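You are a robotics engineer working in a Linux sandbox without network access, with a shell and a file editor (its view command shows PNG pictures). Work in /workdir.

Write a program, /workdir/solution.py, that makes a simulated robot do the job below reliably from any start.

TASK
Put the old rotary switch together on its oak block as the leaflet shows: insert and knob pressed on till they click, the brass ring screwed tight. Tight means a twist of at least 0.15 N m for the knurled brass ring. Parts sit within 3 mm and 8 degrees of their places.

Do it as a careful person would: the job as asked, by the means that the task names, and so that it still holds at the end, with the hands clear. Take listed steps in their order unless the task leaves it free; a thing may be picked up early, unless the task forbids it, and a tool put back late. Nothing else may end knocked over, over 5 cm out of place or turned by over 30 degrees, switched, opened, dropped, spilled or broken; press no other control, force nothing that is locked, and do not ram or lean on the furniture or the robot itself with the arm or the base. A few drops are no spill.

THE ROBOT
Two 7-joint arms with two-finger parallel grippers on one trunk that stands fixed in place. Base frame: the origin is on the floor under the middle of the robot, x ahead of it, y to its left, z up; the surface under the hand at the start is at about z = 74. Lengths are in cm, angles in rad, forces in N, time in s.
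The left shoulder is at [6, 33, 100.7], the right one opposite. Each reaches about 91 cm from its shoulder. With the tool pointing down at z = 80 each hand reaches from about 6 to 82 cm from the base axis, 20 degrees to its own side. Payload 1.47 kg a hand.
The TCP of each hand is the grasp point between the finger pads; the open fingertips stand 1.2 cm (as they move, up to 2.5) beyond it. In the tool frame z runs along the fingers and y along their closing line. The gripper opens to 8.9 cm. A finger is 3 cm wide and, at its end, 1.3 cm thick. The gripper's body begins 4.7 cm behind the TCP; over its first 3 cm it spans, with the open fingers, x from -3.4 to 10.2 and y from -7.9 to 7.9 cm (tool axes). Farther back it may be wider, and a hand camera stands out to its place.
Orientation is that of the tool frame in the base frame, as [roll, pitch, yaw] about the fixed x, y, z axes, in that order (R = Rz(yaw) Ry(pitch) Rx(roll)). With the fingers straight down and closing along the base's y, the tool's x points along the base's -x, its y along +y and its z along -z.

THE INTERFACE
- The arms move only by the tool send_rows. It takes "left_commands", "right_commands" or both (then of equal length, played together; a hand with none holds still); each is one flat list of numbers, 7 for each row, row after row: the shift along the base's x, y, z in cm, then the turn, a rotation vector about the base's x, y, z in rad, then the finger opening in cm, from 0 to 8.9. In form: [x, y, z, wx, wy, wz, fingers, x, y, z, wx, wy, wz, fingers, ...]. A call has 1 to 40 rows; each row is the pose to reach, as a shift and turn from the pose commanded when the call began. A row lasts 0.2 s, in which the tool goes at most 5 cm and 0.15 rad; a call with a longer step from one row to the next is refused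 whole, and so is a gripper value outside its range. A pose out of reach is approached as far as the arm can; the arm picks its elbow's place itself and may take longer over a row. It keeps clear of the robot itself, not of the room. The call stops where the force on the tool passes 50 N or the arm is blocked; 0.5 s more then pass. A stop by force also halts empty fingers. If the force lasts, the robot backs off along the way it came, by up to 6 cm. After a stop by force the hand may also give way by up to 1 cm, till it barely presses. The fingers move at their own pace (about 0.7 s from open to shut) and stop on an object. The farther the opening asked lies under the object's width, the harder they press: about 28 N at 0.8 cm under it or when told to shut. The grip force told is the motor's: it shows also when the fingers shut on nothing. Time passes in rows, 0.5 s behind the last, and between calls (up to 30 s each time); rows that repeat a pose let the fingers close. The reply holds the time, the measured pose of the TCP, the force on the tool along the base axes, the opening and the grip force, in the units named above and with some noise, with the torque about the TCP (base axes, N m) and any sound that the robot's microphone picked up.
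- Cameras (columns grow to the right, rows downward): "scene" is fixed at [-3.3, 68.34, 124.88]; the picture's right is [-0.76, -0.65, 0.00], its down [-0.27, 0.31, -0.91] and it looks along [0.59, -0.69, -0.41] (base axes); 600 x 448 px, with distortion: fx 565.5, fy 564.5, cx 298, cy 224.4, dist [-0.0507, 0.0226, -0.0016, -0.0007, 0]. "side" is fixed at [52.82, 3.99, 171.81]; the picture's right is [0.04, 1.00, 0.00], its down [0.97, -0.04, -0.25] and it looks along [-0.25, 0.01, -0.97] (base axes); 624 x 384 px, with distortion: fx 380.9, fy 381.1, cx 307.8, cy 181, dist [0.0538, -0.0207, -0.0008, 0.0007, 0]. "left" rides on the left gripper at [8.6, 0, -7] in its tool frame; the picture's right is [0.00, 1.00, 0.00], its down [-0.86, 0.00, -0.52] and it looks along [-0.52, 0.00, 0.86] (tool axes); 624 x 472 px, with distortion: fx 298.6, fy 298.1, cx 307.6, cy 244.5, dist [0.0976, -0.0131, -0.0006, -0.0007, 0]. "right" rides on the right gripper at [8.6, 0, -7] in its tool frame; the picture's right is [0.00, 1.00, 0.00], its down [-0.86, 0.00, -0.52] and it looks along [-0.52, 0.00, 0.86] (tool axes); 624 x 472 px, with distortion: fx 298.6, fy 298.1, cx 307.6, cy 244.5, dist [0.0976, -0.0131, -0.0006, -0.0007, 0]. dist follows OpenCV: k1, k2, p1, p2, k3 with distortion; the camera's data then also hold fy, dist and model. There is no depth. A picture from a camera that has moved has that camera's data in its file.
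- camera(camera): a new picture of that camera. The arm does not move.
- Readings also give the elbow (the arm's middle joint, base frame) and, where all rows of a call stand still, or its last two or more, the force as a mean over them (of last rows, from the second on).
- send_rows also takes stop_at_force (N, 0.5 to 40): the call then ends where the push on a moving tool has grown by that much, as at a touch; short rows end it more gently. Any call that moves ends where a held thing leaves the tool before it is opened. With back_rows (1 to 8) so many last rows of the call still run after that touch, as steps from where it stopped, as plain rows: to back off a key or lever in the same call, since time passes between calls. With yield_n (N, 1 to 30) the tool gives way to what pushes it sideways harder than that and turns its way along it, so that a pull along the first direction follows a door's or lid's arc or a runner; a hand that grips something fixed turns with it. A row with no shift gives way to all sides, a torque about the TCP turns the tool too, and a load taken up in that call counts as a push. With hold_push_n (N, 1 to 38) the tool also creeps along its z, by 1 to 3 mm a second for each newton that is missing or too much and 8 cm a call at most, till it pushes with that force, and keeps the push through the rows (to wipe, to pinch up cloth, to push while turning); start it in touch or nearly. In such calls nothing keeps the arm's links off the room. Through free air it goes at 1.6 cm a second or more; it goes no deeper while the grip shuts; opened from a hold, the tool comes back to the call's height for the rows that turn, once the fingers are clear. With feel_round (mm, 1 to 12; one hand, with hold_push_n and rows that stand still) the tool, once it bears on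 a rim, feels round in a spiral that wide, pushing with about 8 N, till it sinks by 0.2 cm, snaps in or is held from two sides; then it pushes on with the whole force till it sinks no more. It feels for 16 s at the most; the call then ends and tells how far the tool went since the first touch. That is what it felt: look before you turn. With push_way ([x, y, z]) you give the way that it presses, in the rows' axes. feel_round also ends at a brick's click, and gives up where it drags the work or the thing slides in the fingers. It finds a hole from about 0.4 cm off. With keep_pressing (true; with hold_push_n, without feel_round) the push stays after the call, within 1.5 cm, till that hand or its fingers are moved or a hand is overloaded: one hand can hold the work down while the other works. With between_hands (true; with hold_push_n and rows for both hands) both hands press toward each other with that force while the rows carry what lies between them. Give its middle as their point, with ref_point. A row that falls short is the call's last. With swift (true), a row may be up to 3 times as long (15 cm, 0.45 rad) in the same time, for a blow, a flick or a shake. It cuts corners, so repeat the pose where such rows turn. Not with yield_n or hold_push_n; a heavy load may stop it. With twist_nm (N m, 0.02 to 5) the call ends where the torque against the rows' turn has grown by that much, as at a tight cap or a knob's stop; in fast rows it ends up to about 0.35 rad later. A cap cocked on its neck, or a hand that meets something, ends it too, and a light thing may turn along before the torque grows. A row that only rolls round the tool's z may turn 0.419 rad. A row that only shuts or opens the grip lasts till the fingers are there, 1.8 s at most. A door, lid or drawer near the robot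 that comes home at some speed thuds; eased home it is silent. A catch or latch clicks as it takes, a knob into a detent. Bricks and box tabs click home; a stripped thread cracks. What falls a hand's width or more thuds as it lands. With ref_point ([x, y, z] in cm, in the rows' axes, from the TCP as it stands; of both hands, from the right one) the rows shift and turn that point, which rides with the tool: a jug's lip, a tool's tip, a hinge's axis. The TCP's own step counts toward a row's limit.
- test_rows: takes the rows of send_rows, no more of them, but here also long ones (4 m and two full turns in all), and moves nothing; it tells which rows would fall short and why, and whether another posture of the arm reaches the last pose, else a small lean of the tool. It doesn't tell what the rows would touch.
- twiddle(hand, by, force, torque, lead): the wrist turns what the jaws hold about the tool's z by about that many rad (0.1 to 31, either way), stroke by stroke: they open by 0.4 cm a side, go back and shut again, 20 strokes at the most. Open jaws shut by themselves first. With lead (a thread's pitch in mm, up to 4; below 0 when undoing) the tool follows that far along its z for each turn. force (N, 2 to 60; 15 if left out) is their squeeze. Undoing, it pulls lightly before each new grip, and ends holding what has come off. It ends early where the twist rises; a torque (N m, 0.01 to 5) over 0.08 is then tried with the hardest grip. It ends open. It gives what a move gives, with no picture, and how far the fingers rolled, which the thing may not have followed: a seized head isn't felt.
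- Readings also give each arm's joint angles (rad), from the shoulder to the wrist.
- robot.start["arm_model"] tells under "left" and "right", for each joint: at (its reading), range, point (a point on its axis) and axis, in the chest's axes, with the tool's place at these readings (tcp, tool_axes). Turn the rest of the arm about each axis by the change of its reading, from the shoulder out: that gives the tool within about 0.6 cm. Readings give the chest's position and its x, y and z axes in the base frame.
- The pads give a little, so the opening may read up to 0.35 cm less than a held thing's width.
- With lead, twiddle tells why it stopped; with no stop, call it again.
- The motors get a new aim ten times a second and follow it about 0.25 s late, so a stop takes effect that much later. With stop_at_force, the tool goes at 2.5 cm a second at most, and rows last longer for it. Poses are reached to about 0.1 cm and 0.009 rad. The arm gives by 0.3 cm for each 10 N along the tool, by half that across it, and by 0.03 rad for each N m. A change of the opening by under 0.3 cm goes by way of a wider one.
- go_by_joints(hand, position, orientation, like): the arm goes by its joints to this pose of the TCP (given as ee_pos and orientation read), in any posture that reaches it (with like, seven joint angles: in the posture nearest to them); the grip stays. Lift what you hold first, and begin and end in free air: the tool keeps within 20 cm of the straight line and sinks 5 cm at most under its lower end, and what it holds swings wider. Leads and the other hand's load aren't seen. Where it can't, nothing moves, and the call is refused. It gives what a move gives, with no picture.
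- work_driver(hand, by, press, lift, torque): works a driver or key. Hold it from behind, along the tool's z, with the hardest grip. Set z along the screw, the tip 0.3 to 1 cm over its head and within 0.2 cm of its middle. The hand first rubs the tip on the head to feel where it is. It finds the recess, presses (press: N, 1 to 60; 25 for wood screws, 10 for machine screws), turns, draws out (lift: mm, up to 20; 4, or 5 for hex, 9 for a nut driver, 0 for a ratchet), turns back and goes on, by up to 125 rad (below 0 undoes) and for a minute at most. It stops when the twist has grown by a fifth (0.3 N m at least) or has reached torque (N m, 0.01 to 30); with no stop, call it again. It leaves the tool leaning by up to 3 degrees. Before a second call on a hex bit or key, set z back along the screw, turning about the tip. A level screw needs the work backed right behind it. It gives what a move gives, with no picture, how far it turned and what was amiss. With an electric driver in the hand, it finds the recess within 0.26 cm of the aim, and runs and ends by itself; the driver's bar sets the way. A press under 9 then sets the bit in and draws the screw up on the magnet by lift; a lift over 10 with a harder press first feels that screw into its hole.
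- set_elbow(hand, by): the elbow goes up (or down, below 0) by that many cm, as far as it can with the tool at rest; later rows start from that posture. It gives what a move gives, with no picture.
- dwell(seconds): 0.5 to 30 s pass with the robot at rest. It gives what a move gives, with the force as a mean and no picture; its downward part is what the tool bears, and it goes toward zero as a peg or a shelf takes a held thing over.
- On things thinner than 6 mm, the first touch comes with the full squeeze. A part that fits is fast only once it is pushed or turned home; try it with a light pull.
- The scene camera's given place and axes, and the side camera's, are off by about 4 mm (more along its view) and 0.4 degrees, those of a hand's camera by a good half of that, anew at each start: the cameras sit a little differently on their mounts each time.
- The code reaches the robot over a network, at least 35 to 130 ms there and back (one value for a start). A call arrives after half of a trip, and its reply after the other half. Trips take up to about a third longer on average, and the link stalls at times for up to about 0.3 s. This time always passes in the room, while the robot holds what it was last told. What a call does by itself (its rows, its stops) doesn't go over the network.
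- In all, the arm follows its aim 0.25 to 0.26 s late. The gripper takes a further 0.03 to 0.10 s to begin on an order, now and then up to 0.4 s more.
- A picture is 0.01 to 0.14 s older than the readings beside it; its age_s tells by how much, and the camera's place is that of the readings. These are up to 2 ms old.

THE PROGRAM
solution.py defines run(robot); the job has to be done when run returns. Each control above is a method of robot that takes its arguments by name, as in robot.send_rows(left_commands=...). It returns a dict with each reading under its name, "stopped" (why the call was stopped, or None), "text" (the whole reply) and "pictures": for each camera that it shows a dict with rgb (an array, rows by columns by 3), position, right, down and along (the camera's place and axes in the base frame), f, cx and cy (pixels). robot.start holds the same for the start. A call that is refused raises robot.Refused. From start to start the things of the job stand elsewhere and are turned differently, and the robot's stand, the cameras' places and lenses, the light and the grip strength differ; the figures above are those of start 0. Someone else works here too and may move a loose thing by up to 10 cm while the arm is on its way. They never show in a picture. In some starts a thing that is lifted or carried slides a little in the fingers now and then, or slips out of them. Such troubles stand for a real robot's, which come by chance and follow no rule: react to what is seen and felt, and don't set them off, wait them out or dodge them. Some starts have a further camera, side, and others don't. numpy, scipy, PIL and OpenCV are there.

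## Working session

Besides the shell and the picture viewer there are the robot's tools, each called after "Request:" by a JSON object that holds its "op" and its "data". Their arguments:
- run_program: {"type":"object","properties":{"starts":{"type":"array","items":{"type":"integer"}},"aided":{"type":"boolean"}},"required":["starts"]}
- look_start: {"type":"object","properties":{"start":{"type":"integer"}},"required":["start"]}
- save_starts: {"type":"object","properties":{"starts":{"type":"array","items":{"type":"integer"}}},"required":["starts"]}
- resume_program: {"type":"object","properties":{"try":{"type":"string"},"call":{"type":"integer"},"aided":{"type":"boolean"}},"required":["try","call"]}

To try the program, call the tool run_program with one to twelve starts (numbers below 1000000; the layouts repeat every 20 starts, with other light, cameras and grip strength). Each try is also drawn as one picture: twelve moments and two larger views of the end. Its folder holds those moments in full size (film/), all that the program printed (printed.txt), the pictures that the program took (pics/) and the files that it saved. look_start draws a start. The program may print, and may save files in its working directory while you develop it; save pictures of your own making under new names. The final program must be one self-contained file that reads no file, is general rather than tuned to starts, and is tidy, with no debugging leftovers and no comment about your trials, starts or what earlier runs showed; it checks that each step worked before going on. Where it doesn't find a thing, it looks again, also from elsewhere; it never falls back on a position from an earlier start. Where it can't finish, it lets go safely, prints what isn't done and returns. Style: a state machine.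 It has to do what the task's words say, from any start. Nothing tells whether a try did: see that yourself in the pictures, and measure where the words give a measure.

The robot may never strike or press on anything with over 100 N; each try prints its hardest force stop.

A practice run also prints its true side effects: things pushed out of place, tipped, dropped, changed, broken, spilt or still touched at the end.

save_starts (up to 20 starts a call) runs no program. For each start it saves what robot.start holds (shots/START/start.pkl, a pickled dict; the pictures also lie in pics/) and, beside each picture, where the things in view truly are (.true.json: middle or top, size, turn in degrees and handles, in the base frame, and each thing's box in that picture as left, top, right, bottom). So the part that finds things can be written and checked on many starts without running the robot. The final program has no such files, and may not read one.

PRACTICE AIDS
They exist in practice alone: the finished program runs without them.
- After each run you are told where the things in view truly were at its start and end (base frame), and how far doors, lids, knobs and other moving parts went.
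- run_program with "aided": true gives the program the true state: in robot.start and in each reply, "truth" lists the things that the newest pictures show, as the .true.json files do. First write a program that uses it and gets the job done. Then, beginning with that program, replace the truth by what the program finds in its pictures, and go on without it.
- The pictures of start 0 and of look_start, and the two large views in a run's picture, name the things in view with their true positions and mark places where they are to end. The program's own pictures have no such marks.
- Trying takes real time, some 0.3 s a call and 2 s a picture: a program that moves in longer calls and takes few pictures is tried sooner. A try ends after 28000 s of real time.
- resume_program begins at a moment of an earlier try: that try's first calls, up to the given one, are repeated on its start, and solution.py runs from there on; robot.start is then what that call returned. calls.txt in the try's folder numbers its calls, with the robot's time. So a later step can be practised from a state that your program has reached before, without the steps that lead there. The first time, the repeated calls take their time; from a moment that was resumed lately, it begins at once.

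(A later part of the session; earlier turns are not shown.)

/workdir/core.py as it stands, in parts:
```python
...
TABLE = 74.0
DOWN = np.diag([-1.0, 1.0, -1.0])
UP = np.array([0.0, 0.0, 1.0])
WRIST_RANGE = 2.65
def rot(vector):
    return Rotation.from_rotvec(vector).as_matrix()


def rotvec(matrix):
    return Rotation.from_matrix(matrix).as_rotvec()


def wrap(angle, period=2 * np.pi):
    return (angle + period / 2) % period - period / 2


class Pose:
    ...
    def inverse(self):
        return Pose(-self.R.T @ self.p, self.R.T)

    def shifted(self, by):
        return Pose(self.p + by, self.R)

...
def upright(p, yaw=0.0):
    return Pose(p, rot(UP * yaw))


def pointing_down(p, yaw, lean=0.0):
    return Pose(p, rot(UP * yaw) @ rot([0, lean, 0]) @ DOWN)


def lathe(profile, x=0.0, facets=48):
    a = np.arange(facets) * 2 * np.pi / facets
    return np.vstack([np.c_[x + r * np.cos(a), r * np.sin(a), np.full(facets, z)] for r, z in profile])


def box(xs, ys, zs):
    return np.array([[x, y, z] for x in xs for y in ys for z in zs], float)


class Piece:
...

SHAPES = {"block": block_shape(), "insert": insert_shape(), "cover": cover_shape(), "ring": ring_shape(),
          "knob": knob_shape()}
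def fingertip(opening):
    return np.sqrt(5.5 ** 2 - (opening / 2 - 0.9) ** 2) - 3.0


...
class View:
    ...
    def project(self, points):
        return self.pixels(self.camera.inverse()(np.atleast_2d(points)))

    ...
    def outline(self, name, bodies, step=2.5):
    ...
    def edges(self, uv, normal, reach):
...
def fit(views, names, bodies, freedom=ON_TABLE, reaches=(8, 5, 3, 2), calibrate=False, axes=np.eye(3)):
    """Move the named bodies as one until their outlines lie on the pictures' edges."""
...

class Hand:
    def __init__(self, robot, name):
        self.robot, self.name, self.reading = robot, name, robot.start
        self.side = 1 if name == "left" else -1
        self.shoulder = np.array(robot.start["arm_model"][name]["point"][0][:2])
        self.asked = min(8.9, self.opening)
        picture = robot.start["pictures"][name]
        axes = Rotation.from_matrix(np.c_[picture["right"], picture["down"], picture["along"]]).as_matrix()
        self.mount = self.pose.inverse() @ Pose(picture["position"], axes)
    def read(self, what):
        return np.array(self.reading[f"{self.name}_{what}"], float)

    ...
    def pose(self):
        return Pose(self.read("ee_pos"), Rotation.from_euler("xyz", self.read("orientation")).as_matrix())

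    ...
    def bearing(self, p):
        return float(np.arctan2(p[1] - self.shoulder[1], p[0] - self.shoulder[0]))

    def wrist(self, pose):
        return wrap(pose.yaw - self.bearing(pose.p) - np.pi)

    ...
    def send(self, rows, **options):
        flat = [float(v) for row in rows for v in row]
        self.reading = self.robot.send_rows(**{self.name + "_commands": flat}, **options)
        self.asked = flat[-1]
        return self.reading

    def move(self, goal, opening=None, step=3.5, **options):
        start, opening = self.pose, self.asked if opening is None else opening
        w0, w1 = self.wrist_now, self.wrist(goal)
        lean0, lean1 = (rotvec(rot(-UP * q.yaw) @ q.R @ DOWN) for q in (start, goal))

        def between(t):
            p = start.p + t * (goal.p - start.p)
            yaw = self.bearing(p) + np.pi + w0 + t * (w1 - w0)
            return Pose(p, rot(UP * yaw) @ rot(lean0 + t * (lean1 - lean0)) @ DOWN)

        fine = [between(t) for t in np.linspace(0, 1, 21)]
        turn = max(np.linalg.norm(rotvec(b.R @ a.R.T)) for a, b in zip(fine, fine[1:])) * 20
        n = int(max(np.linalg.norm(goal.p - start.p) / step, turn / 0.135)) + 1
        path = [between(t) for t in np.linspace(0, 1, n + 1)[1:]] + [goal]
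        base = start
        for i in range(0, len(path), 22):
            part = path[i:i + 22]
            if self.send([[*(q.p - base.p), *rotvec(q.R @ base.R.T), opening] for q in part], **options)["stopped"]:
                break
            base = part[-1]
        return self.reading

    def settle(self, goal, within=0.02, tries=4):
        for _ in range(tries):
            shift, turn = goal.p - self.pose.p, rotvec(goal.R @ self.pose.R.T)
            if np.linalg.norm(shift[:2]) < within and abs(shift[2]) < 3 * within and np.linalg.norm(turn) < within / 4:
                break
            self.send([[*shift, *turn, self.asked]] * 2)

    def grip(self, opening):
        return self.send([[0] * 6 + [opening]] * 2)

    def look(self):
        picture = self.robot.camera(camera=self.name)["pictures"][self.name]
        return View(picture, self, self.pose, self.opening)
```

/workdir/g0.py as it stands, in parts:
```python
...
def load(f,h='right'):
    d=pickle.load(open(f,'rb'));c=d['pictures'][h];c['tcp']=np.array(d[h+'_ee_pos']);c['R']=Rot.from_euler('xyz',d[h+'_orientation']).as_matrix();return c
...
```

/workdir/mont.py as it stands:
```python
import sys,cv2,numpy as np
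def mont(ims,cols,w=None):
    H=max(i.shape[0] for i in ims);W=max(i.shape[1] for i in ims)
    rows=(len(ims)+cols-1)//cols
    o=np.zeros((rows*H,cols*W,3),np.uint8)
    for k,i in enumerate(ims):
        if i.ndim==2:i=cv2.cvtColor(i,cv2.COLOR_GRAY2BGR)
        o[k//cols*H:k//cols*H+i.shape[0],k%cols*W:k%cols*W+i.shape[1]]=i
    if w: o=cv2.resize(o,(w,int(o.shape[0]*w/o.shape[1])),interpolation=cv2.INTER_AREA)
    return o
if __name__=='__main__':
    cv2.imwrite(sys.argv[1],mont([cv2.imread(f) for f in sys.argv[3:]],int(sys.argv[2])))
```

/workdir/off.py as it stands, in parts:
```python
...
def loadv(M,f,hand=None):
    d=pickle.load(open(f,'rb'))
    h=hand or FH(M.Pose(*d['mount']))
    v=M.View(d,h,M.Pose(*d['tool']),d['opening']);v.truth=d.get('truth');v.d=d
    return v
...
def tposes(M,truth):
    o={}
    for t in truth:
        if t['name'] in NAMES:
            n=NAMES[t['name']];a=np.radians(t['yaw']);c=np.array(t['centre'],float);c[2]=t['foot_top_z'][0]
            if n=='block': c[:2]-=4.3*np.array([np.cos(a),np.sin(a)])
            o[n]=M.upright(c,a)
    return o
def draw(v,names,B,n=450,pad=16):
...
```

Request:
{"op": "run_program", "data": {"starts": [0], "aided": true}}

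```text
start 0: the program ran to its end; ended at 25 s after 15 calls; force stops 0; side effects: none; picture: runs/008_start0/film.png
truly, at the start (base frame, cm): oak switch block middle [35.3, 6.5, 75.5], turned -89.0 degrees; round switch cover middle [47.0, -7.0, 75.3], turned -103.0 degrees; porcelain switch insert middle [27.0, 9.2, 76.4], turned 18.0 degrees; knurled brass ring middle [42.3, 6.8, 74.4], turned -22.0 degrees; cream wing knob middle [46.7, -18.6, 75.2], turned 126.0 degrees; switch leaflet middle [70.2, 11.7, 87.3], turned -81.0 degrees
truly, at the end (base frame, cm): oak switch block middle [35.3, 6.5, 75.5], turned -89.0 degrees; round switch cover middle [47.0, -7.0, 75.3], turned -103.0 degrees; porcelain switch insert middle [27.0, 9.2, 76.4], turned 18.0 degrees; knurled brass ring middle [42.3, 6.8, 74.4], turned -22.0 degrees; cream wing knob middle [46.7, -18.6, 75.2], turned 126.0 degrees; switch leaflet middle [70.2, 11.7, 87.3], turned -81.0 degrees
 'foot_top_z': [74.0, 77.1]}, {'name': 'round switch cover', 'centre': [47.0, -7.0, 75.3], 'size': [5.4, 5.4, 2.7], 'yaw': -103.0, 'tilt': 0, 'foot_top_z': [74.0, 76.7]}]
L t=12.5 <[ 42.07  11.85 104.07] yaw -90.2 z [ -0.2 -48.7]> F [0.5 0.4 0.1] T [ 0.01  0.   -0.04] open 8.85 gf 0.0 |  []
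[-0.012 -0.319  0.065  2.412  1.115  1.281  1.129] [  1.92  32.43 130.16]
{'stopped': None, 'text': 'left hand would fall short: row 1 (row 1: the arm is stretched; short by 20.5 cm and 0.0 rad; no clear posture reaches the last pose from here)', 'left hand would fall short': 'row 1 (row 1: the arm is stretched; short by 20.5 cm and 0.0 rad; no clear posture reaches the last pose from here)', 'truth': [{'name': 'oak switch block', 'centre': [35.3, 6.5, 75.5], 'size': [15.4, 5.8, 3.1], 'yaw': -89.0, 'tilt': 0, 'foot_top_z': [74.0, 77.1]}, {'name': 'round switch cover', 'centre': [47.0, -7.0, 75.3], 'size': [5.4, 5.4, 2.7], 'yaw': -103.0, 'tilt': 0, 'foot_top_z': [74.0, 76.7]}, {'name': 'porcelain switch insert', 'centre': [27.0, 9.2, 76.4], 'size': [4.6, 4.6, 4.9], 'yaw': 18.0, 'tilt': 0, 'foot_top_z': [74.0, 78.9]}, {'name': 'knurled brass ring', 'centre': [42.3, 6.8, 74.4], 'size': [2.6, 2.6, 0.9], 'yaw': -22.0, 'tilt': 0, 'foot_top_z': [74.0, 74.9]}, {'name': 'cream wing knob', 'centre': [46.7, -18.6, 75.2], 'size': [4.0, 2.2, 2.5], 'yaw': 126.0, 'tilt': 0, 'foot_top_z': [74.0, 76.5]}, {'name': 'switch leaflet', 'centre': [70.2, 11.7, 87.3], 'size': [42.0, 19.3, 26.5], 'yaw': -81.0, 'tilt': 0, 'foot_top_z': [74.0, 100.5]}], 'pictures': {}}
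{'stopped': None, 'text': 'every row is in reach', 'every row is in reach': '', 'truth': [{'name': 'oak switch block', 'centre': [35.3, 6.5, 75.5], 'size': [15.4, 5.8, 3.1], 'yaw': -89.0, 'tilt': 0, 'foot_top_z': [74.0, 77.1]}, {'name': 'round switch cover', 'centre': [47.0, -7.0, 75.3], 'size': [5.4, 5.4, 2.7], 'yaw': -103.0, 'tilt': 0, 'foot_top_z': [74.0, 76.7]}, {'name': 'porcelain switch insert', 'centre': [27.0, 9.2, 76.4], 'size': [4.6, 4.6, 4.9], 'yaw': 18.0, 'tilt': 0, 'foot_top_z': [74.0, 78.9]}, {'name': 'knurled brass ring', 'centre': [42.3, 6.8, 74.4], 'size': [2.6, 2.6, 0.9], 'yaw': -22.0, 'tilt': 0, 'foot_top_z': [74.0, 74.9]}, {'name': 'cream wing knob', 'centre': [46.7, -18.6, 75.2], 'size': [4.0, 2.2, 2.5], 'yaw': 126.0, 'tilt': 0, 'foot_top_z': [74.0, 76.5]}, {'name': 'switch leaflet', 'centre': [70.2, 11.7, 87.3], 'size': [42.0, 19.3, 26.5], 'yaw': -81.0, 'tilt': 0, 'foot_top_z': [74.0, 100.5]}], 'pictures': {}}
```

```bash
cd /workdir && head -c 1500 runs/008_start0/printed.txt; cat > t2.py <<'E'
import core as M, off, pickle, numpy as np, cv2
from mont import mont
ims=[]
for k in range(4):
    v=off.loadv(M,f'runs/008_start0/g{k}.pkl');p,R,o=pickle.load(open(f'runs/008_start0/h{k}.pk','rb'))
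    im=cv2.resize(v.rgb[...,::-1],None,fx=2,fy=2,interpolation=cv2.INTER_CUBIC)
    for x in range(-12,13,2):
        a=v.project([p+[x,0,-4],p+[x,0,30]])*2;cv2.line(im,tuple(a[0].astype(int).tolist()),tuple(a[1].astype(int).tolist()),(0,255,255) if x%4==0 else (0,120,120),1)
    for z in range(-4,31,2):
        a=v.project([p+[-12,0,z],p+[12,0,z]])*2;cv2.line(im,tuple(a[0].astype(int).tolist()),tuple(a[1].astype(int).tolist()),(0,255,255) if z%4==0 else (0,120,120),1)
        if z%4==0:cv2.putText(im,str(z),tuple(a[0].astype(int).tolist()),0,.5,(0,0,255),1)
    ims.append(im[::-1,::-1][130:944,340:920].copy())
cv2.imwrite('tmp/g.png',mont([ims[0],ims[2],ims[3]],3))
E
python t2.py
```

```text
{'at': [0.6744, -0.32585, -0.26215, 2.10731, -0.08517, 1.35054, -2.69706], 'range': [[-3.05433, 3.05433], [-2.02458, 2.05949], [-3.05433, 3.05433], [-0.05236, 3.15905], [-3.05433, 3.05433], [-1.65806, 3.10669], [-3.05433, 3.05433]], 'point': [[6.0, 33.0, 0.0], [6.0, 33.0, 0.0], [-1.33, 38.86, 27.76], [3.27, 36.92, 29.38], [35.26, 22.43, 29.43], [35.26, 22.43, 29.43], [42.12, 19.16, 19.74]], 'axis': [[0.0, 0.0, -1.0], [0.6244, 0.7811, 0.0], [0.2501, -0.1999, -0.9474], [0.4113, 0.9077, -0.083], [-0.8812, 0.4193, 0.2184], [0.4297, 0.903, 0.0], [-0.0001, 0.0, 1.0]], 'slides': [False, False, False, False, False, False, False], 'tcp': [42.13, 19.17, 4.76], 'tool_axes': [[-1.0, -0.0004, -0.0001], [-0.0004, 1.0, 0.0], [0.0001, 0.0, -1.0]]}
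{'stopped': None, 'time': 0.0, 'left_ee_pos': [42.13, 19.18, 105.46], 'left_orientation': [3.142, 0.0, 3.142], 'left_contact_force': [0.4, -0.3, 0.9], 'left_wrist_torque': [0.05, 0.0, 0.03], 'left_opening': 8.85, 'left_grip_force': 0.0, 'left_joint angles': [0.674, -0.326, -0.262, 2.107, -0.086, 1.351, -2.697], 'left_elbow': [3.23, 37.1, 130.12], 'right_ee_pos': [37.43, -11.48, 107.03], 'right_orientation': [-3.141, 0.0, 3.141], 'right_contact_force': [0.5, -0.1, 0.1], 'right_wrist_torque': [-0.01, -0.04, 0.01], 'right_opening': 8.86, 'right_grip_force': 0.0, 'right_joint angles': [0.831, -0.339, -0.192, 2.079, -0.065, 1.396, -2.48], 'right_elbow': [3.47, -37.58, 130.09], 'chest position': [-0.0, 0.0, 100.7], 'chest axes': [[1.0, 0.0004, 0.0], [-0.
```

View /workdir/tmp/g.png

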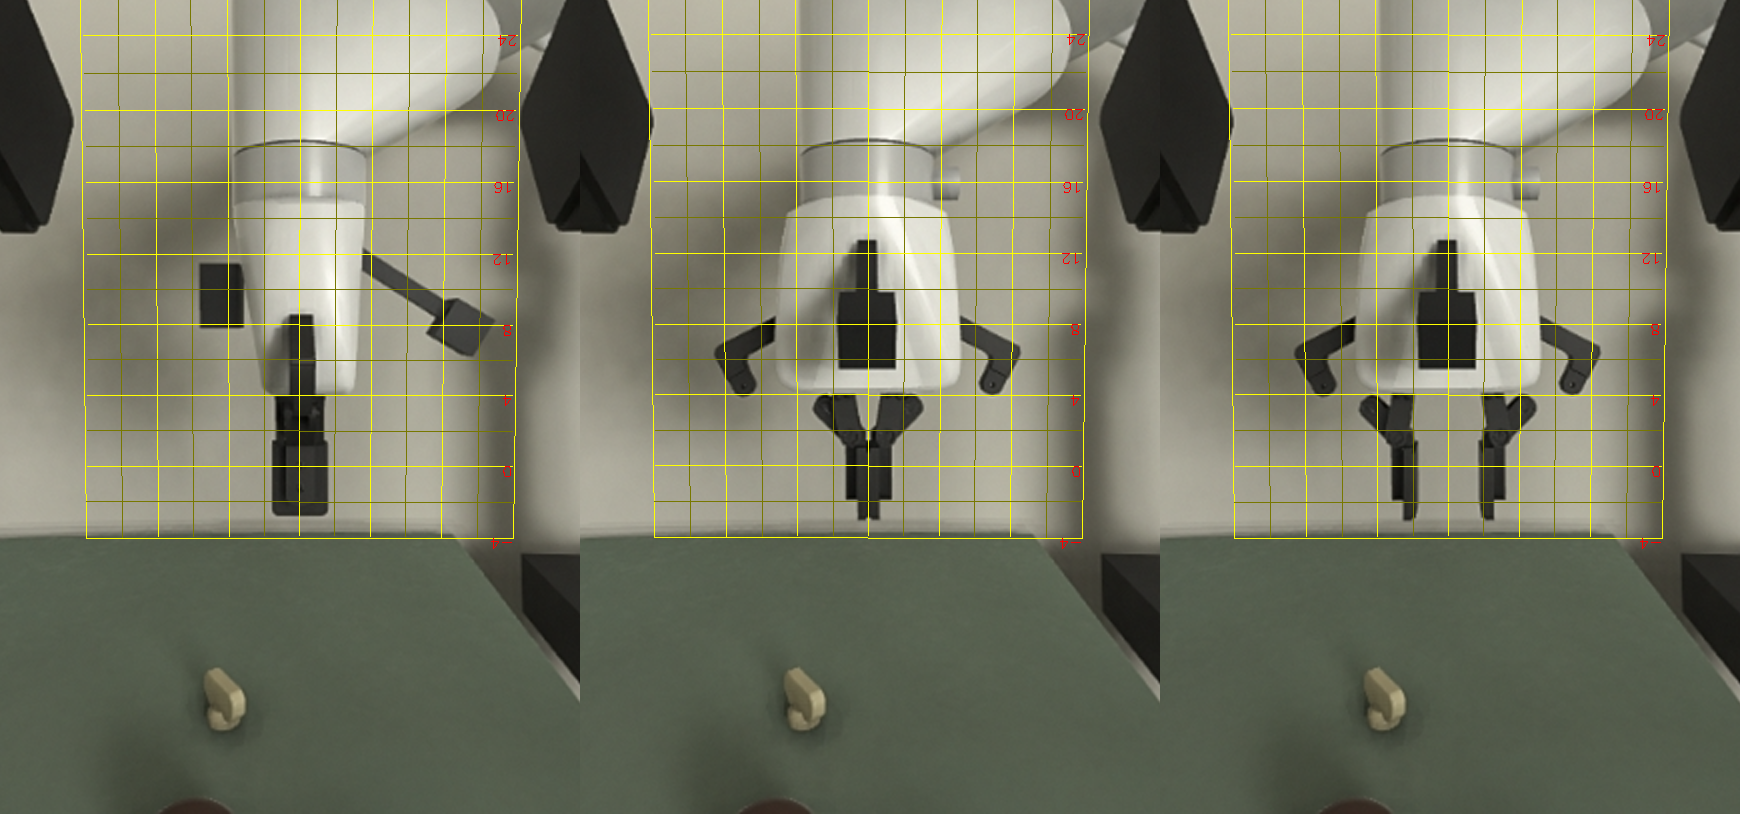

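```bash
cd /workdir && cat > t3.py <<'E'
import core as M, off, pickle, numpy as np, cv2
from mont import mont
def knob_shape():
    side=[(1.15,.8),(1.96,1.38),(1.96,2.08),(1.57,2.48)]
    wing=np.vstack([M.box((-x,x),(-.42,.42),(z,)) for x,z in side]+[M.box((-x+.06,x-.06),(-.5,.5),(z+(.06 if z<1.5 else -.06),)) for x,z in side])
    return [M.Piece(wing,'cream'),M.Piece(M.lathe([(1.08,0),(1.08,.3),(.8,.65)]),'cream')]
M.SHAPES['knob']=knob_shape()
ims=[]
for k in range(6):
    v=off.loadv(M,f'runs/006_start0/knob_v{k}.pkl');B=off.tposes(M,v.truth)
    B,q=M.fit([v],['knob'],B);print(q,B['knob'])
    a=off.draw(v,['knob'],B,n=400,pad=14)
    ims.append(a)
cv2.imwrite('tmp/g.png',mont(ims,3))
E
python t3.py
```

```text
0.797979797979798 <[ 46.691 -18.56   74.   ] yaw 126.3 z [-0.  0.]>
0.7530864197530864 <[ 46.717 -18.655  74.   ] yaw 126.4 z [-0. -0.]>
0.7471264367816092 <[ 46.767 -18.587  74.   ] yaw 126.2 z [-0.  0.]>
0.7528089887640449 <[ 46.714 -18.684  74.   ] yaw 126.5 z [-0.  0.]>
0.7572815533980582 <[ 46.686 -18.647  74.   ] yaw 126.3 z [0. 0.]>
0.897196261682243 <[ 46.725 -18.629  74.   ] yaw 126.3 z [-0. -0.]>
```

View /workdir/tmp/g.png

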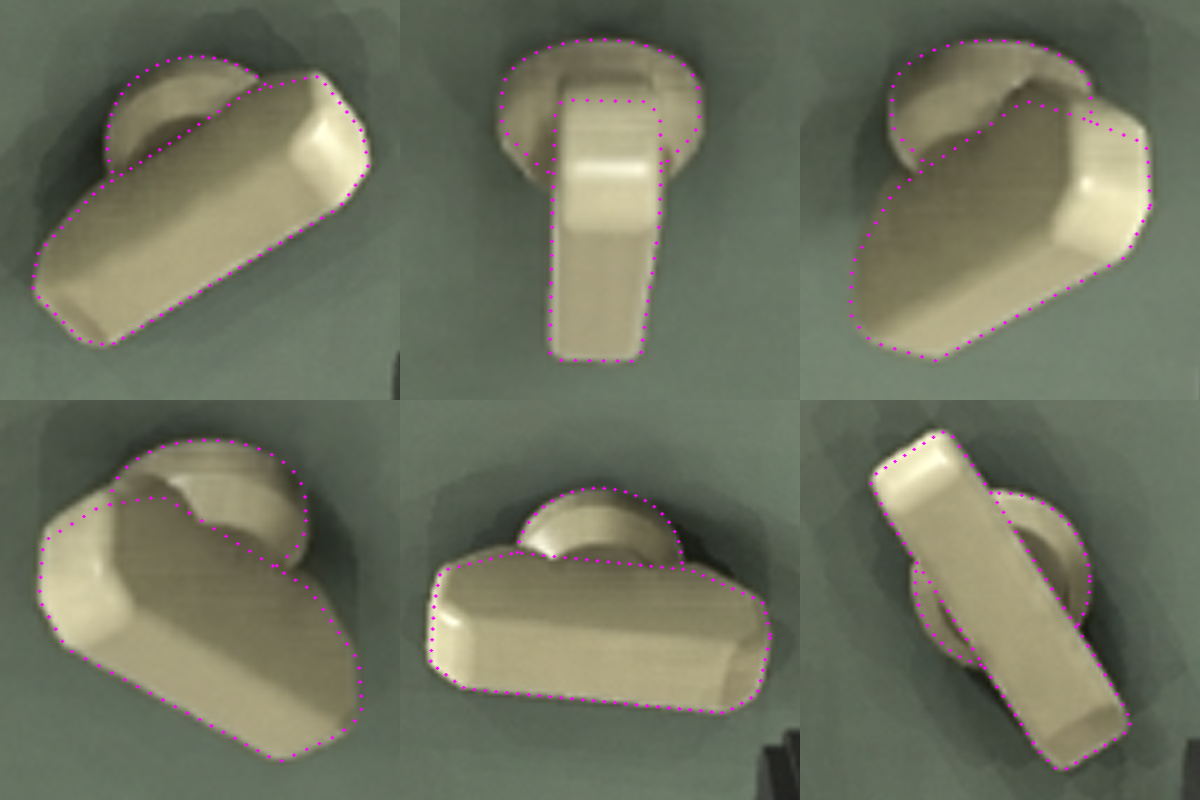

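```bash
cd /workdir && cat > t3.py <<'E'
import core as M, off, pickle, numpy as np, cv2
from mont import mont
from scipy.optimize import minimize
def knob_shape(p):
    side=[(p[0],p[1]),(p[2],p[3]),(p[2],p[4]),(p[5],p[6])];b=p[7];w=p[8]
    wing=np.vstack([M.box((-x,x),(-w+b,w-b),(z,)) for x,z in side]+[M.box((-x+b,x-b),(-w,w),(z+(b if z<1.6 else -b),)) for x,z in side])
    return [M.Piece(wing,'cream'),M.Piece(M.lathe([(p[9],0),(p[9],p[10]),(.7,p[11])],facets=32),'cream')]
p=np.array([1.3,.65,2,1.4,2.1,1.6,2.5,.06,.5,1.1,.3,.7])
V=[off.loadv(M,f'runs/006_start0/knob_v{k}.pkl') for k in range(6)]
B0={'knob':off.tposes(M,V[0].truth)['knob']}
Bs=[B0]*6
def cost(p):
    M.SHAPES['knob']=knob_shape(p);e=[]
    for v,B in zip(V,Bs):
        _,uv,n=v.outline('knob',B,1.5);o,s=v.edges(uv,n,3);e.append(o[s])
    e=np.concatenate(e);return np.mean(np.log1p((e/.4)**2))
for it in range(4):
    M.SHAPES['knob']=knob_shape(p)
    r=[M.fit([v],['knob'],B) for v,B in zip(V,Bs)];Bs=[x[0] for x in r]
    best=cost(p)
    for st in(.06,.03,.015):
        for i in range(len(p)):
            for s in(1,-1):
                while True:
                    q=p.copy();q[i]+=s*st
                    if q[7]<.01:break
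                    c=cost(q)
                    if c<best-1e-4:best,p=c,q
                    else:break
    print(np.round([x[1] for x in r],2),round(best,3),np.round(p,3).tolist())
M.SHAPES['knob']=knob_shape(p)
print([b['knob'] for b in Bs])
cv2.imwrite('tmp/g.png',mont([off.draw(v,['knob'],B,n=300,pad=14) for v,B in zip(V,Bs)],3))
E
time python t3.py
```

```text
[0.87 0.79 0.89 0.79 0.88 0.96] 0.682 [1.33, 0.635, 2.0, 1.37, 2.085, 1.6, 2.5, 0.06, 0.5, 1.085, 0.525, 0.7]
[0.89 0.8  0.95 0.86 0.89 0.96] 0.493 [1.315, 0.635, 2.0, 1.34, 2.085, 1.6, 2.485, 0.06, 0.5, 1.085, 0.585, 1.06]
[0.98 0.9  0.94 0.93 0.98 0.96] 0.444 [1.345, 0.635, 2.0, 1.31, 2.085, 1.6, 2.485, 0.075, 0.5, 1.085, 0.6, 1.0]
[0.97 0.91 0.99 0.92 0.99 0.98] 0.399 [1.405, 0.62, 1.985, 1.325, 2.085, 1.6, 2.485, 0.075, 0.5, 1.085, 0.57, 1.015]
[<[ 46.699 -18.561  74.   ] yaw 126.5 z [-0. -0.]>, <[ 46.712 -18.65   74.   ] yaw 126.4 z [ 0. -0.]>, <[ 46.747 -18.579  74.   ] yaw 126.9 z [ 0. -0.]>, <[ 46.712 -18.673  74.   ] yaw 125.8 z [0. 0.]>, <[ 46.678 -18.64   74.   ] yaw 126.1 z [0. 0.]>, <[ 46.71  -18.612  74.   ] yaw 126.3 z [0. 0.]>]
real	0m11.248s
user	0m11.096s
sys	0m0.256s
```

View /workdir/tmp/g.png

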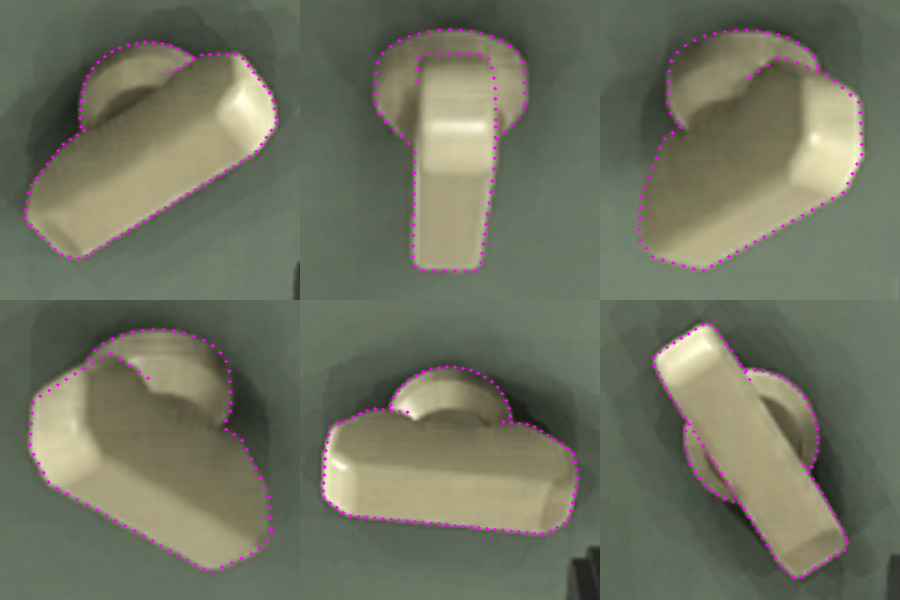

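```bash
cd /workdir && python - <<'E'
s=open('core.py').read()
a=s.index('def knob_shape');b=s.index('SHAPES =')
s=s[:a]+'''def knob_shape():
    side = [(1.42, 0.6, 0.08), (2.0, 1.3, 0.08), (2.0, 2.09, -0.08), (1.6, 2.49, -0.08)]
    wing = [box((-x, x), (-0.42, 0.42), (z,)) for x, z, _ in side]
    wing += [box((0.08 - x, x - 0.08), (-0.5, 0.5), (z + inward,)) for x, z, inward in side]
    return [Piece(np.vstack(wing), "cream"), Piece(lathe([(1.09, 0), (1.09, 0.58), (0.7, 1.0)]), "cream")]


'''+s[b:]
a=s.index('    def move(');b=s.index('    def settle')
s=s[:a]+'''    def path(self, goal, step=3.5):
        """Poses on the straight way to the goal, the wrist turning the way that its range allows."""
        start, w0, w1 = self.pose, self.wrist_now, self.wrist(goal)
        lean0, lean1 = (rotvec(rot(-UP * q.yaw) @ q.R @ DOWN) for q in (start, goal))

        def between(t):
            p = start.p + t * (goal.p - start.p)
            yaw = self.bearing(p) + np.pi + w0 + t * (w1 - w0)
            return Pose(p, rot(UP * yaw) @ rot(lean0 + t * (lean1 - lean0)) @ DOWN)

        fine = [between(t) for t in np.linspace(0, 1, 21)]
        turn = max(np.linalg.norm(rotvec(b.R @ a.R.T)) for a, b in zip(fine, fine[1:])) * 20
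        n = int(max(np.linalg.norm(goal.p - start.p) / step, turn / 0.135)) + 1
        return [between(t) for t in np.linspace(0, 1, n + 1)[1:]] + [goal]

    def move(self, goal, opening=None, step=3.5, **options):
        base, path = self.pose, self.path(goal, step)
        for i in range(0, len(path), 22):
            part = path[i:i + 22]
            if self.send(rows_between(base, part, self.asked if opening is None else opening), **options)["stopped"]:
                return False
            base = part[-1]
        return True

    def shift(self, by, step=3.5, **options):
        n = int(np.linalg.norm(by) / step) + 1
        rows = [[*(np.array(by) * min(1, k / n)), 0, 0, 0, self.asked] for k in range(1, n + 3)]
        return not self.send(rows, **options)["stopped"]

'''+s[b:]
s=s.replace('''class Hand:''','''def rows_between(base, poses, opening):
    return [[*(q.p - base.p), *rotvec(q.R @ base.R.T), opening] for q in poses]


class Hand:''')
open('core.py','w').write(s)
E
cat > log.py <<'E'

import pickle,sys
NAMES={'oak switch block':'block','porcelain switch insert':'insert','round switch cover':'cover','knurled brass ring':'ring','cream wing knob':'knob'}
def true_poses(r):
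    o={}
    for t in r.get('truth') or []:
        if t['name'] in NAMES:
            n=NAMES[t['name']];a=np.radians(t['yaw']);c=np.array(t['centre'],float);c[2]=t['foot_top_z'][0]
            if n=='block': c[:2]-=4.3*np.array([np.cos(a),np.sin(a)])
            o[n]=upright(c,a);o[n].tl=t['tilt']
    return o
WATCH=['block'];NPIC=[0];NCALL=[0]
def who():
    f=sys._getframe(2);o=[]
    while f and len(o)<2:
        if f.f_code.co_name not in('move','shift','grip','settle','send','_send','_look','look','<listcomp>','<lambda>'):o.append(f.f_code.co_name)
        f=f.f_back
    return '<'.join(o)
def show(tag,H):
    r=H.reading
    extra=[l for l in r['text'].split('\n') if not l.startswith(('left_','right_','chest','time','left joints','right joints'))]
    T=true_poses(r);tr=''
    for n in WATCH:
        if n in T:
            q=T[n];tr+=f" {n}={np.round(q.p,2).tolist()}/{np.degrees(q.yaw):.0f}/{q.tl}"
            if n!='block' and np.linalg.norm(q.p-H.pose.p)<7:tr+=f" inhand={np.round(H.pose.inverse()(q.p),2).tolist()}"
    p=H.pose
    print(f"  [{r['time']:.0f}] {H.name[0]} {tag} {np.round(p.p,2).tolist()} y{np.degrees(p.yaw):.0f} F{H.read('contact_force').tolist()} Tz{H.read('wrist_torque')[2]} o{H.opening}{tr}",'|' if extra else '',*extra)
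_s0,_l0=Hand.send,Hand.look
def _send(H,rows,**o):
    r=_s0(H,rows,**o);show(who(),H);return r
def _look(H):
    v=_l0(H);tag=f'v{NPIC[0]:03d}';NPIC[0]+=1;v.tag=tag
    pickle.dump(dict(rgb=v.rgb,f=v.f[0],fy=v.f[1],cx=v.centre[0],cy=v.centre[1],dist=v.dist,tool=(v.tool.p,v.tool.R),mount=(H.mount.p,H.mount.R),opening=v.opening,hand=H.name,truth=H.reading.get('truth'),who=who(),watch=list(WATCH)),open(tag+'.pkl','wb'))
    print('  LOOK',tag,who())
    return v
Hand.send,Hand.look=_send,_look
E
cat > exp5.py <<'E'

GRIP={'insert':(4.6,.35),'cover':(5.3,.35),'ring':(2.55,.2),'knob':(1.0,1.0)}
SEAT={'insert':2.0,'cover':2.0,'ring':4.7,'knob':5.6}
ENTRY={'insert':3.1,'cover':6.9,'ring':6.9,'knob':6.9}
def spheres(opening):
    w=opening/2
    half=[(0,w+.6,.6,1.8),(0,w+1.3,-2.8,1.9),(0,2.2,-7,3.4),(0,1.8,-12,3.8),(0,7,-6.2,2.1)]
    return np.array(half+[(x,-y,z,r) for x,y,z,r in half]+[(0,0,-17,4.2),(0,0,-23,5.5),(9,0,-7.9,2.3),(5.5,0,-10.5,1.3),(-4.4,0,-9.7,2.2)])
def reach(H,p):return np.linalg.norm(p[:2]-H.shoulder)
def park(H):
    if getattr(H,'parked',False):return
    p=H.pose
    if p.p[2]<96:H.move(Pose([*p.p[:2],97],p.R))
    H.move(pointing_down([32,33*H.side,104],-.7*H.side));H.parked=True
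def aim(H,c,yaw,lean,dist):
    q=pointing_down([0,0,0],yaw,lean)
    return Pose(np.array(c)-q(H.mount([0,0,dist])),q.R)
def use(HH,H,B,on):
    park([h for h in HH if h is not H][0]);H.parked=False
    if getattr(H,'cal',False):return
    c=B['block']([1.5,0,2]);V=[];s=np.sign(H.wrist_now)
    for w,lean,d in [(2.5,0,20),(1.5,.35,23),(0.5,0,20),(1.2,-.25,20)]:
        H.move(aim(H,c,H.bearing(c)+np.pi+s*w,lean,d),8.9);V.append(H.look())
    m0=H.mount
    b,q=fit(V,on,B,freedom=(1,1,.003,1e-4,1e-4,.5),reaches=(14,10,6,4,3,2),calibrate=True);B.update(b)
    d=m0.inverse()@H.mount;H.cal=True
    print('cal',q,np.round(d.p,3),np.round(rotvec(d.R),4),B['block'])
def best_yaw(H,p,yaws,B=None,n=None):
    ok=[y for y in yaws if abs(H.wrist(pointing_down(p,y)))<WRIST_RANGE]
    def cost(y):
        c=abs(wrap(y))*.3
        if B:
            w=GRIP[n][0]/2+1
            F=upright(p,y)(box((-1.5,0,1.5),(-w-1.3,-w,w,w+1.3),(0,)))
            for k,b in B.items():
                if k==n:continue
                l=b.inverse()(F)[:,:2]
                d=np.linalg.norm(np.maximum(abs(l-[4.3,0])-[7.7,2.9],0),axis=1) if k=='block' else np.linalg.norm(l,axis=1)-{'insert':2.3,'cover':2.7,'ring':1.3,'knob':2}[k]
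                c+=3*max(0,1.5-d.min())
        return c
    return min(ok,key=cost)
def fetch(H,B,n):
    w,tipz=GRIP[n]
    for attempt in range(3):
        B[n]=true_poses(H.reading).get(n,B[n])
        yaws=[B[n].yaw,B[n].yaw+np.pi] if n=='knob' else list(np.arange(0,6.28,.2))
        if n=='insert':yaws=[B[n].yaw+np.pi/2+k*np.pi+e for k in(0,1) for e in(-.6,-.3,0,.3,.6)]
        y=best_yaw(H,B[n].p,yaws,B,n)
        if H.pose.p[2]<87:H.shift([0,0,88-H.pose.p[2]])
        H.move(pointing_down([*B[n].p[:2],88],y),w+2)
        b,q=fit([H.look()],[n],B,reaches=(10,6,4,2));print(n,'above',q,b[n])
        if q<.6:continue
        B.update(b)
        if n=='knob':y=y+wrap(B[n].yaw-y,np.pi)
        g=pointing_down([*B[n].p[:2],TABLE+tipz+fingertip(w)],y)
        H.move(g.shifted([0,0,6]))
        if not H.move(g,step=.5,stop_at_force=4):continue
        H.settle(g,.05,2)
        b,q=fit([H.look()],[n],B);print(n,'at grasp',q,b[n])
        if q<.6:continue
        B.update(b)
        H.grip(max(0,w-1.5))
        b,q=fit([H.look()],[n],B);B.update(b);held=H.pose.inverse()@B[n];print(n,'gripped',q,held)
        return held
def inhand(H,v,B,n,held):
    best=None
    for dz in(0,.4,-.4,.8,-.8,1.2):
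        b=dict(B);b[n]=H.pose@held.shifted([0,0,dz])
        b,q=fit([v],[n],b,freedom=(.5,.05,1,.01,.1,.1),axes=H.pose.R,reaches=(6,4,2))
        if best is None or q>best[0]+.03:best=(q,H.pose.inverse()@b[n])
    print(n,'inhand',*best)
    return best[1]
def place(H,B,n,held,on):
    for z in(1,3,6,9.2):
        if not H.shift([0,0,TABLE+z-(H.pose@held).p[2]]):return False
    by=B['block'].yaw;rel=(H.pose@held).yaw-H.pose.yaw
    y=best_yaw(H,B['block'].p,[by-rel,by-rel+np.pi] if n in('insert','knob') else list(np.arange(0,6.28,.2)))
    g=pointing_down([0,0,0],y);g.p=B['block']([0,0,9.2])-g(held.p)
    if not H.move(g):return False
    if n=='insert':H.shift([0,0,-3])
    for k in range(2):
        v=H.look();held=inhand(H,v,B,n,held);B[n]=H.pose@held
        b,q=fit([v],on,B,reaches=(10,6,4,2));B.update(b);print('target',q,B['block'])
        dy=wrap(B['block'].yaw-B[n].yaw,np.pi) if n in('insert','knob') else 0
        g=pointing_down([0,0,0],H.pose.yaw+dy);g.p=B['block']([0,0,SEAT[n]])-g(held.p)
        pre=g.shifted([0,0,ENTRY[n]-SEAT[n]+.5])
        H.move(pre,step=1.5);H.settle(pre,.03,3)
    print('goal',g)
    H.shift([0,0,g.p[2]-.4-H.pose.p[2]],step=.15,stop_at_force=4);print('depth',H.pose.p[2]-g.p[2])
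    if n in('insert','knob'):
        for k in range(8):
            H.shift([0,0,-.15],step=.1);print('depth',round(H.pose.p[2]-g.p[2],2))
            if H.read('contact_force')[2]>18:break
        H.shift([0,0,H.read('contact_force')[2]*.03])
    if n=='ring':
        room=H.wrist_now+WRIST_RANGE
        H.send([[0,0,0,0,0,-t,H.asked] for t in np.arange(.25,min(room,3.1),.25)]+[[0,0,0,0,0,-min(room,3.1),H.asked]],hold_push_n=3)
    H.grip(GRIP[n][0]+1.6)
    H.shift([0,0,8]);B[n]=B['block']@upright([0,0,SEAT[n]+(.6 if n=='ring' else 0)])
    v=H.look()
    b,q=fit([v],on,B);B.update(b);B[n]=B['block']@upright([0,0,SEAT[n]+(.6 if n=='ring' else 0)])
    b,q2=fit([v],[n],B,freedom=(.05,.05,1,1e-4,1e-4,.3));print('after',q,q2,B['block'].inverse()@b[n])
    return True
def plan_hold(HH,B):
    out=[];blk=B['block'];A=np.arange(-WRIST_RANGE,WRIST_RANGE+.01,WRIST_RANGE/13);S,S0=spheres(3.8),spheres(0)
    for S_,K in(HH,HH[::-1]):
        if reach(S_,blk.p)>69:continue
        top=blk([0,0,7.5])
        sweep=np.array([pointing_down(top,S_.bearing(top)+np.pi+a)(S[:,:3]) for a in A])
        for az in np.arange(0,2*np.pi,.2):
            for lean in(1.0,.8):
                spot=blk([10.6,1.7*np.sign(np.sin(az-blk.yaw)),2])
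                g=pointing_down([0,0,0],az,lean);g.p=spot-g([-1.5,0,2.45])
                C=g(S0[:,:3]);w=g([0,0,-24.7]);span=np.linalg.norm(w-[*K.shoulder,100.7])
                off=abs(wrap(az-K.bearing(spot)-np.pi))
                if span>67 or span<26 or off>1.4 or w[0]>60:continue
                gap=(np.linalg.norm(sweep[:,:,None]-C,axis=3)-S[:,3,None]-S0[:,3]).min((1,2))
                free=gap>1.0;best=(0,0);i=0
                for j in range(len(A)+1):
                    if j==len(A) or not free[j]:
                        if j-i>best[1]-best[0]:best=(i,j)
                        i=j+1
                if best[1]-best[0]<7:continue
                sector=(A[best[0]],A[best[1]-1])
                out.append((min(sector[1]-sector[0],4)-.7*off+.3*min(np.median(gap[best[0]:best[1]]),5)-.1*max(0,span-58),S_,K,g,sector,span))
    out.sort(key=lambda t:-t[0])
    return out
def screw(HH,B,on,robot):
    _,H,K,g,sector,span=plan_hold(HH,B)[0];print('hold',H.name,K.name,g,sector,span)
    use(HH,H,B,on);park(H);K.parked=False
    if K.pose.p[2]<88:K.shift([0,0,90-K.pose.p[2]])
    K.move(g.shifted([0,0,14]),0);K.move(g.shifted([0,0,1.5]));K.shift([0,0,-2.5],step=.2,stop_at_force=3)
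    K.send([[0]*7]*6,hold_push_n=12,push_way=[0,0,-1],keep_pressing=True);print(K.read('joint angles'),K.read('elbow'))
    hi=sector[1];lo=max(sector[0],hi-4)
    c=B['block']([0,0,5+2.49]);H.parked=False
    y=H.bearing(c)+np.pi+hi
    H.move(pointing_down([*c[:2],100],y),3.8);H.move(pointing_down(c+[0,0,5],y))
    b,q=fit([H.look()],on,B);B.update(b);print('axis',q,B['block'])
    c=B['block']([0,0,5+2.49]);g=pointing_down(c,y)
    H.move(g,step=.5,stop_at_force=4)
    total=0
    for stroke in range(25):
        H.settle(g,.04,2);H.grip(0);y0=H.wrist_now
        n=int((hi-lo)/.3)+1
        r=H.send([[0,0,-.016*t,0,0,-t,0] for t in np.linspace(0,hi-lo,n+1)[1:]],twist_nm=.1)
        total+=y0-H.wrist_now;print('turned',total/6.283)
        if r['stopped']:
            for k in range(40):
                if H.wrist_now<lo:break
                H.send([[0,0,0,0,0,-.05,0]]+[[0,0,0,0,0,-.1,0]]*4)
                if abs(H.read('wrist_torque')[2])>LIMIT or 'crack' in H.reading['text']:break
            if abs(H.read('wrist_torque')[2])>LIMIT or 'crack' in H.reading['text']:break
        H.grip(3.8);H.move(g)
    H.grip(3.8);H.shift([0,0,12]);K.shift([0,0,12]);park(K)
LIMIT=.3
def run(robot):
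    HH=[Hand(robot,'left'),Hand(robot,'right')]
    B=true_poses(robot.start);on=['block']
    for n in('insert','cover','ring','knob'):
        WATCH[1:]=[n];print('=====',n)
        for attempt in range(2):
            H=min(HH,key=lambda h:max(reach(h,B[n].p),reach(h,B['block'].p))-(8 if getattr(h,'cal',0) else 0)*(max(reach(h,B[n].p),reach(h,B['block'].p))<68))
            use(HH,H,B,on)
            held=fetch(H,B,n)
            if held is None:return
            if place(H,B,n,held,on):break
            print('LOST');robot.dwell(seconds=1);H.look();H.shift([0,0,3])
        on.append(n)
        if n=='ring':screw(HH,B,on,robot);B[n]=B['block']@upright([0,0,SEAT[n]])
E
cat core.py log.py exp5.py > solution.py
```

```text
(no output)
```

Request:
{"op": "run_program", "data": {"starts": [0], "aided": true}}

```text
start 0: the program crashed; ended at 111 s after 80 calls; force stops 0; side effects: switch cover is still touched; picture: runs/009_start0/film.png
truly, at the start (base frame, cm): oak switch block middle [35.3, 6.5, 75.5], turned -89.0 degrees; round switch cover middle [47.0, -7.0, 75.3], turned -103.0 degrees; porcelain switch insert middle [27.0, 9.2, 76.4], turned 18.0 degrees; knurled brass ring middle [42.3, 6.8, 74.4], turned -22.0 degrees; cream wing knob middle [46.7, -18.6, 75.2], turned 126.0 degrees; switch leaflet middle [70.2, 11.7, 87.3], turned -81.0 degrees
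truly, at the end (base frame, cm): oak switch block middle [35.4, 6.4, 75.5], turned -89.0 degrees; round switch cover middle [35.3, 10.5, 82.7], turned -104.0 degrees; porcelain switch insert middle [35.3, 10.7, 78.5], turned 91.0 degrees; knurled brass ring middle [42.3, 6.8, 74.4], turned -22.0 degrees; cream wing knob middle [46.7, -18.6, 75.2], turned 126.0 degrees; switch leaflet middle [70.2, 11.7, 87.3], turned -81.0 degrees
hand=[-0.02, -0.0, 2.49] 
  [105] l place<run [35.42, 10.6, 83.87] y0 F[0.0, -0.3, -0.1] Tz0.03 o5.23 block=[35.32, 10.7, 74.0]/-89/0 cover=[35.4, 10.6, 81.4]/-104/0 inhand=[0.02, -0.0, 2.47] 
  [106] l place<run [35.27, 10.62, 83.87] y-0 F[0.4, 0.5, -0.7] Tz-0.01 o5.23 block=[35.32, 10.7, 74.0]/-89/0 cover=[35.3, 10.6, 81.3]/-104/0 inhand=[-0.04, -0.01, 2.57] 
  LOOK v016 place<run
cover inhand 0.8826530612244898 <[-0.042 -0.007  2.442] yaw 137.9 z [0.9 0.1]>
target 0.9413919413919414 <[35.368 10.644 74.   ] yaw -89.3 z [0. 0.]>
  [108] l place<run [35.25, 10.6, 83.74] y-0 F[-0.1, -0.2, -0.2] Tz0.0 o5.23 block=[35.32, 10.7, 74.0]/-89/0 cover=[35.3, 10.6, 81.2]/-104/0 inhand=[-0.04, 0.0, 2.54] 
  [109] l place<run [35.35, 10.69, 83.87] y-0 F[0.4, 0.3, -0.4] Tz0.01 o5.23 block=[35.32, 10.7, 74.0]/-89/0 cover=[35.4, 10.7, 81.3]/-104/0 inhand=[-0.04, 0.01, 2.57] 
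  [110] l place<run [35.35, 10.68, 83.72] y-0 F[1.2, -0.8, 0.3] Tz0.01 o5.23 block=[35.32, 10.7, 74.0]/-89/0 cover=[35.4, 10.7, 81.2]/-104/0 inhand=[-0.04, 0.02, 2.52] 
  [111] l place<run [35.3, 10.53, 83.86] y-0 F[-0.1, -0.9, 0.7] Tz0.01 o5.23 block=[35.32, 10.7, 74.0]/-89/0 cover=[35.3, 10.5, 81.3]/-104/0 inhand=[0.01, -0.03, 2.56] 
goal <[35.326 10.651 78.442] yaw -0.0 z [0. 0.]>
Traceback (most recent call last):
  File "solution.py", line 543, in run
    if place(H,B,n,held,on):break
       ~~~~~^^^^^^^^^^^^^^^
  File "solution.py", line 466, in place
    H.shift([0,0,g.p[2]-.4-H.pose.p[2]],step=.15,stop_at_force=4);print('depth',H.pose.p[2]-g.p[2])
    ~~~~~~~^^^^^^^^^^^^^^^^^^^^^^^^^^^^^^^^^^^^^^^^^^^^^^^^^^^^^^
  File "solution.py", line 326, in shift
    return not self.send(rows, **options)["stopped"]
               ~~~~~~~~~^^^^^^^^^^^^^^^^^
  File "solution.py", line 371, in _send
    r=_s0(H,rows,**o);show(who(),H);return r
  File "solution.py", line 295, in send
    self.reading = self.robot.send_rows(**{self.name + "_commands": flat}, **options)
                   ~~~~~~~~~~~~~~~~~~~~^^^^^^^^^^^^^^^^^^^^^^^^^^^^^^^^^^^^^^^^^^^^^^
Refused: commands must be a list of 7 to 280 entries
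```

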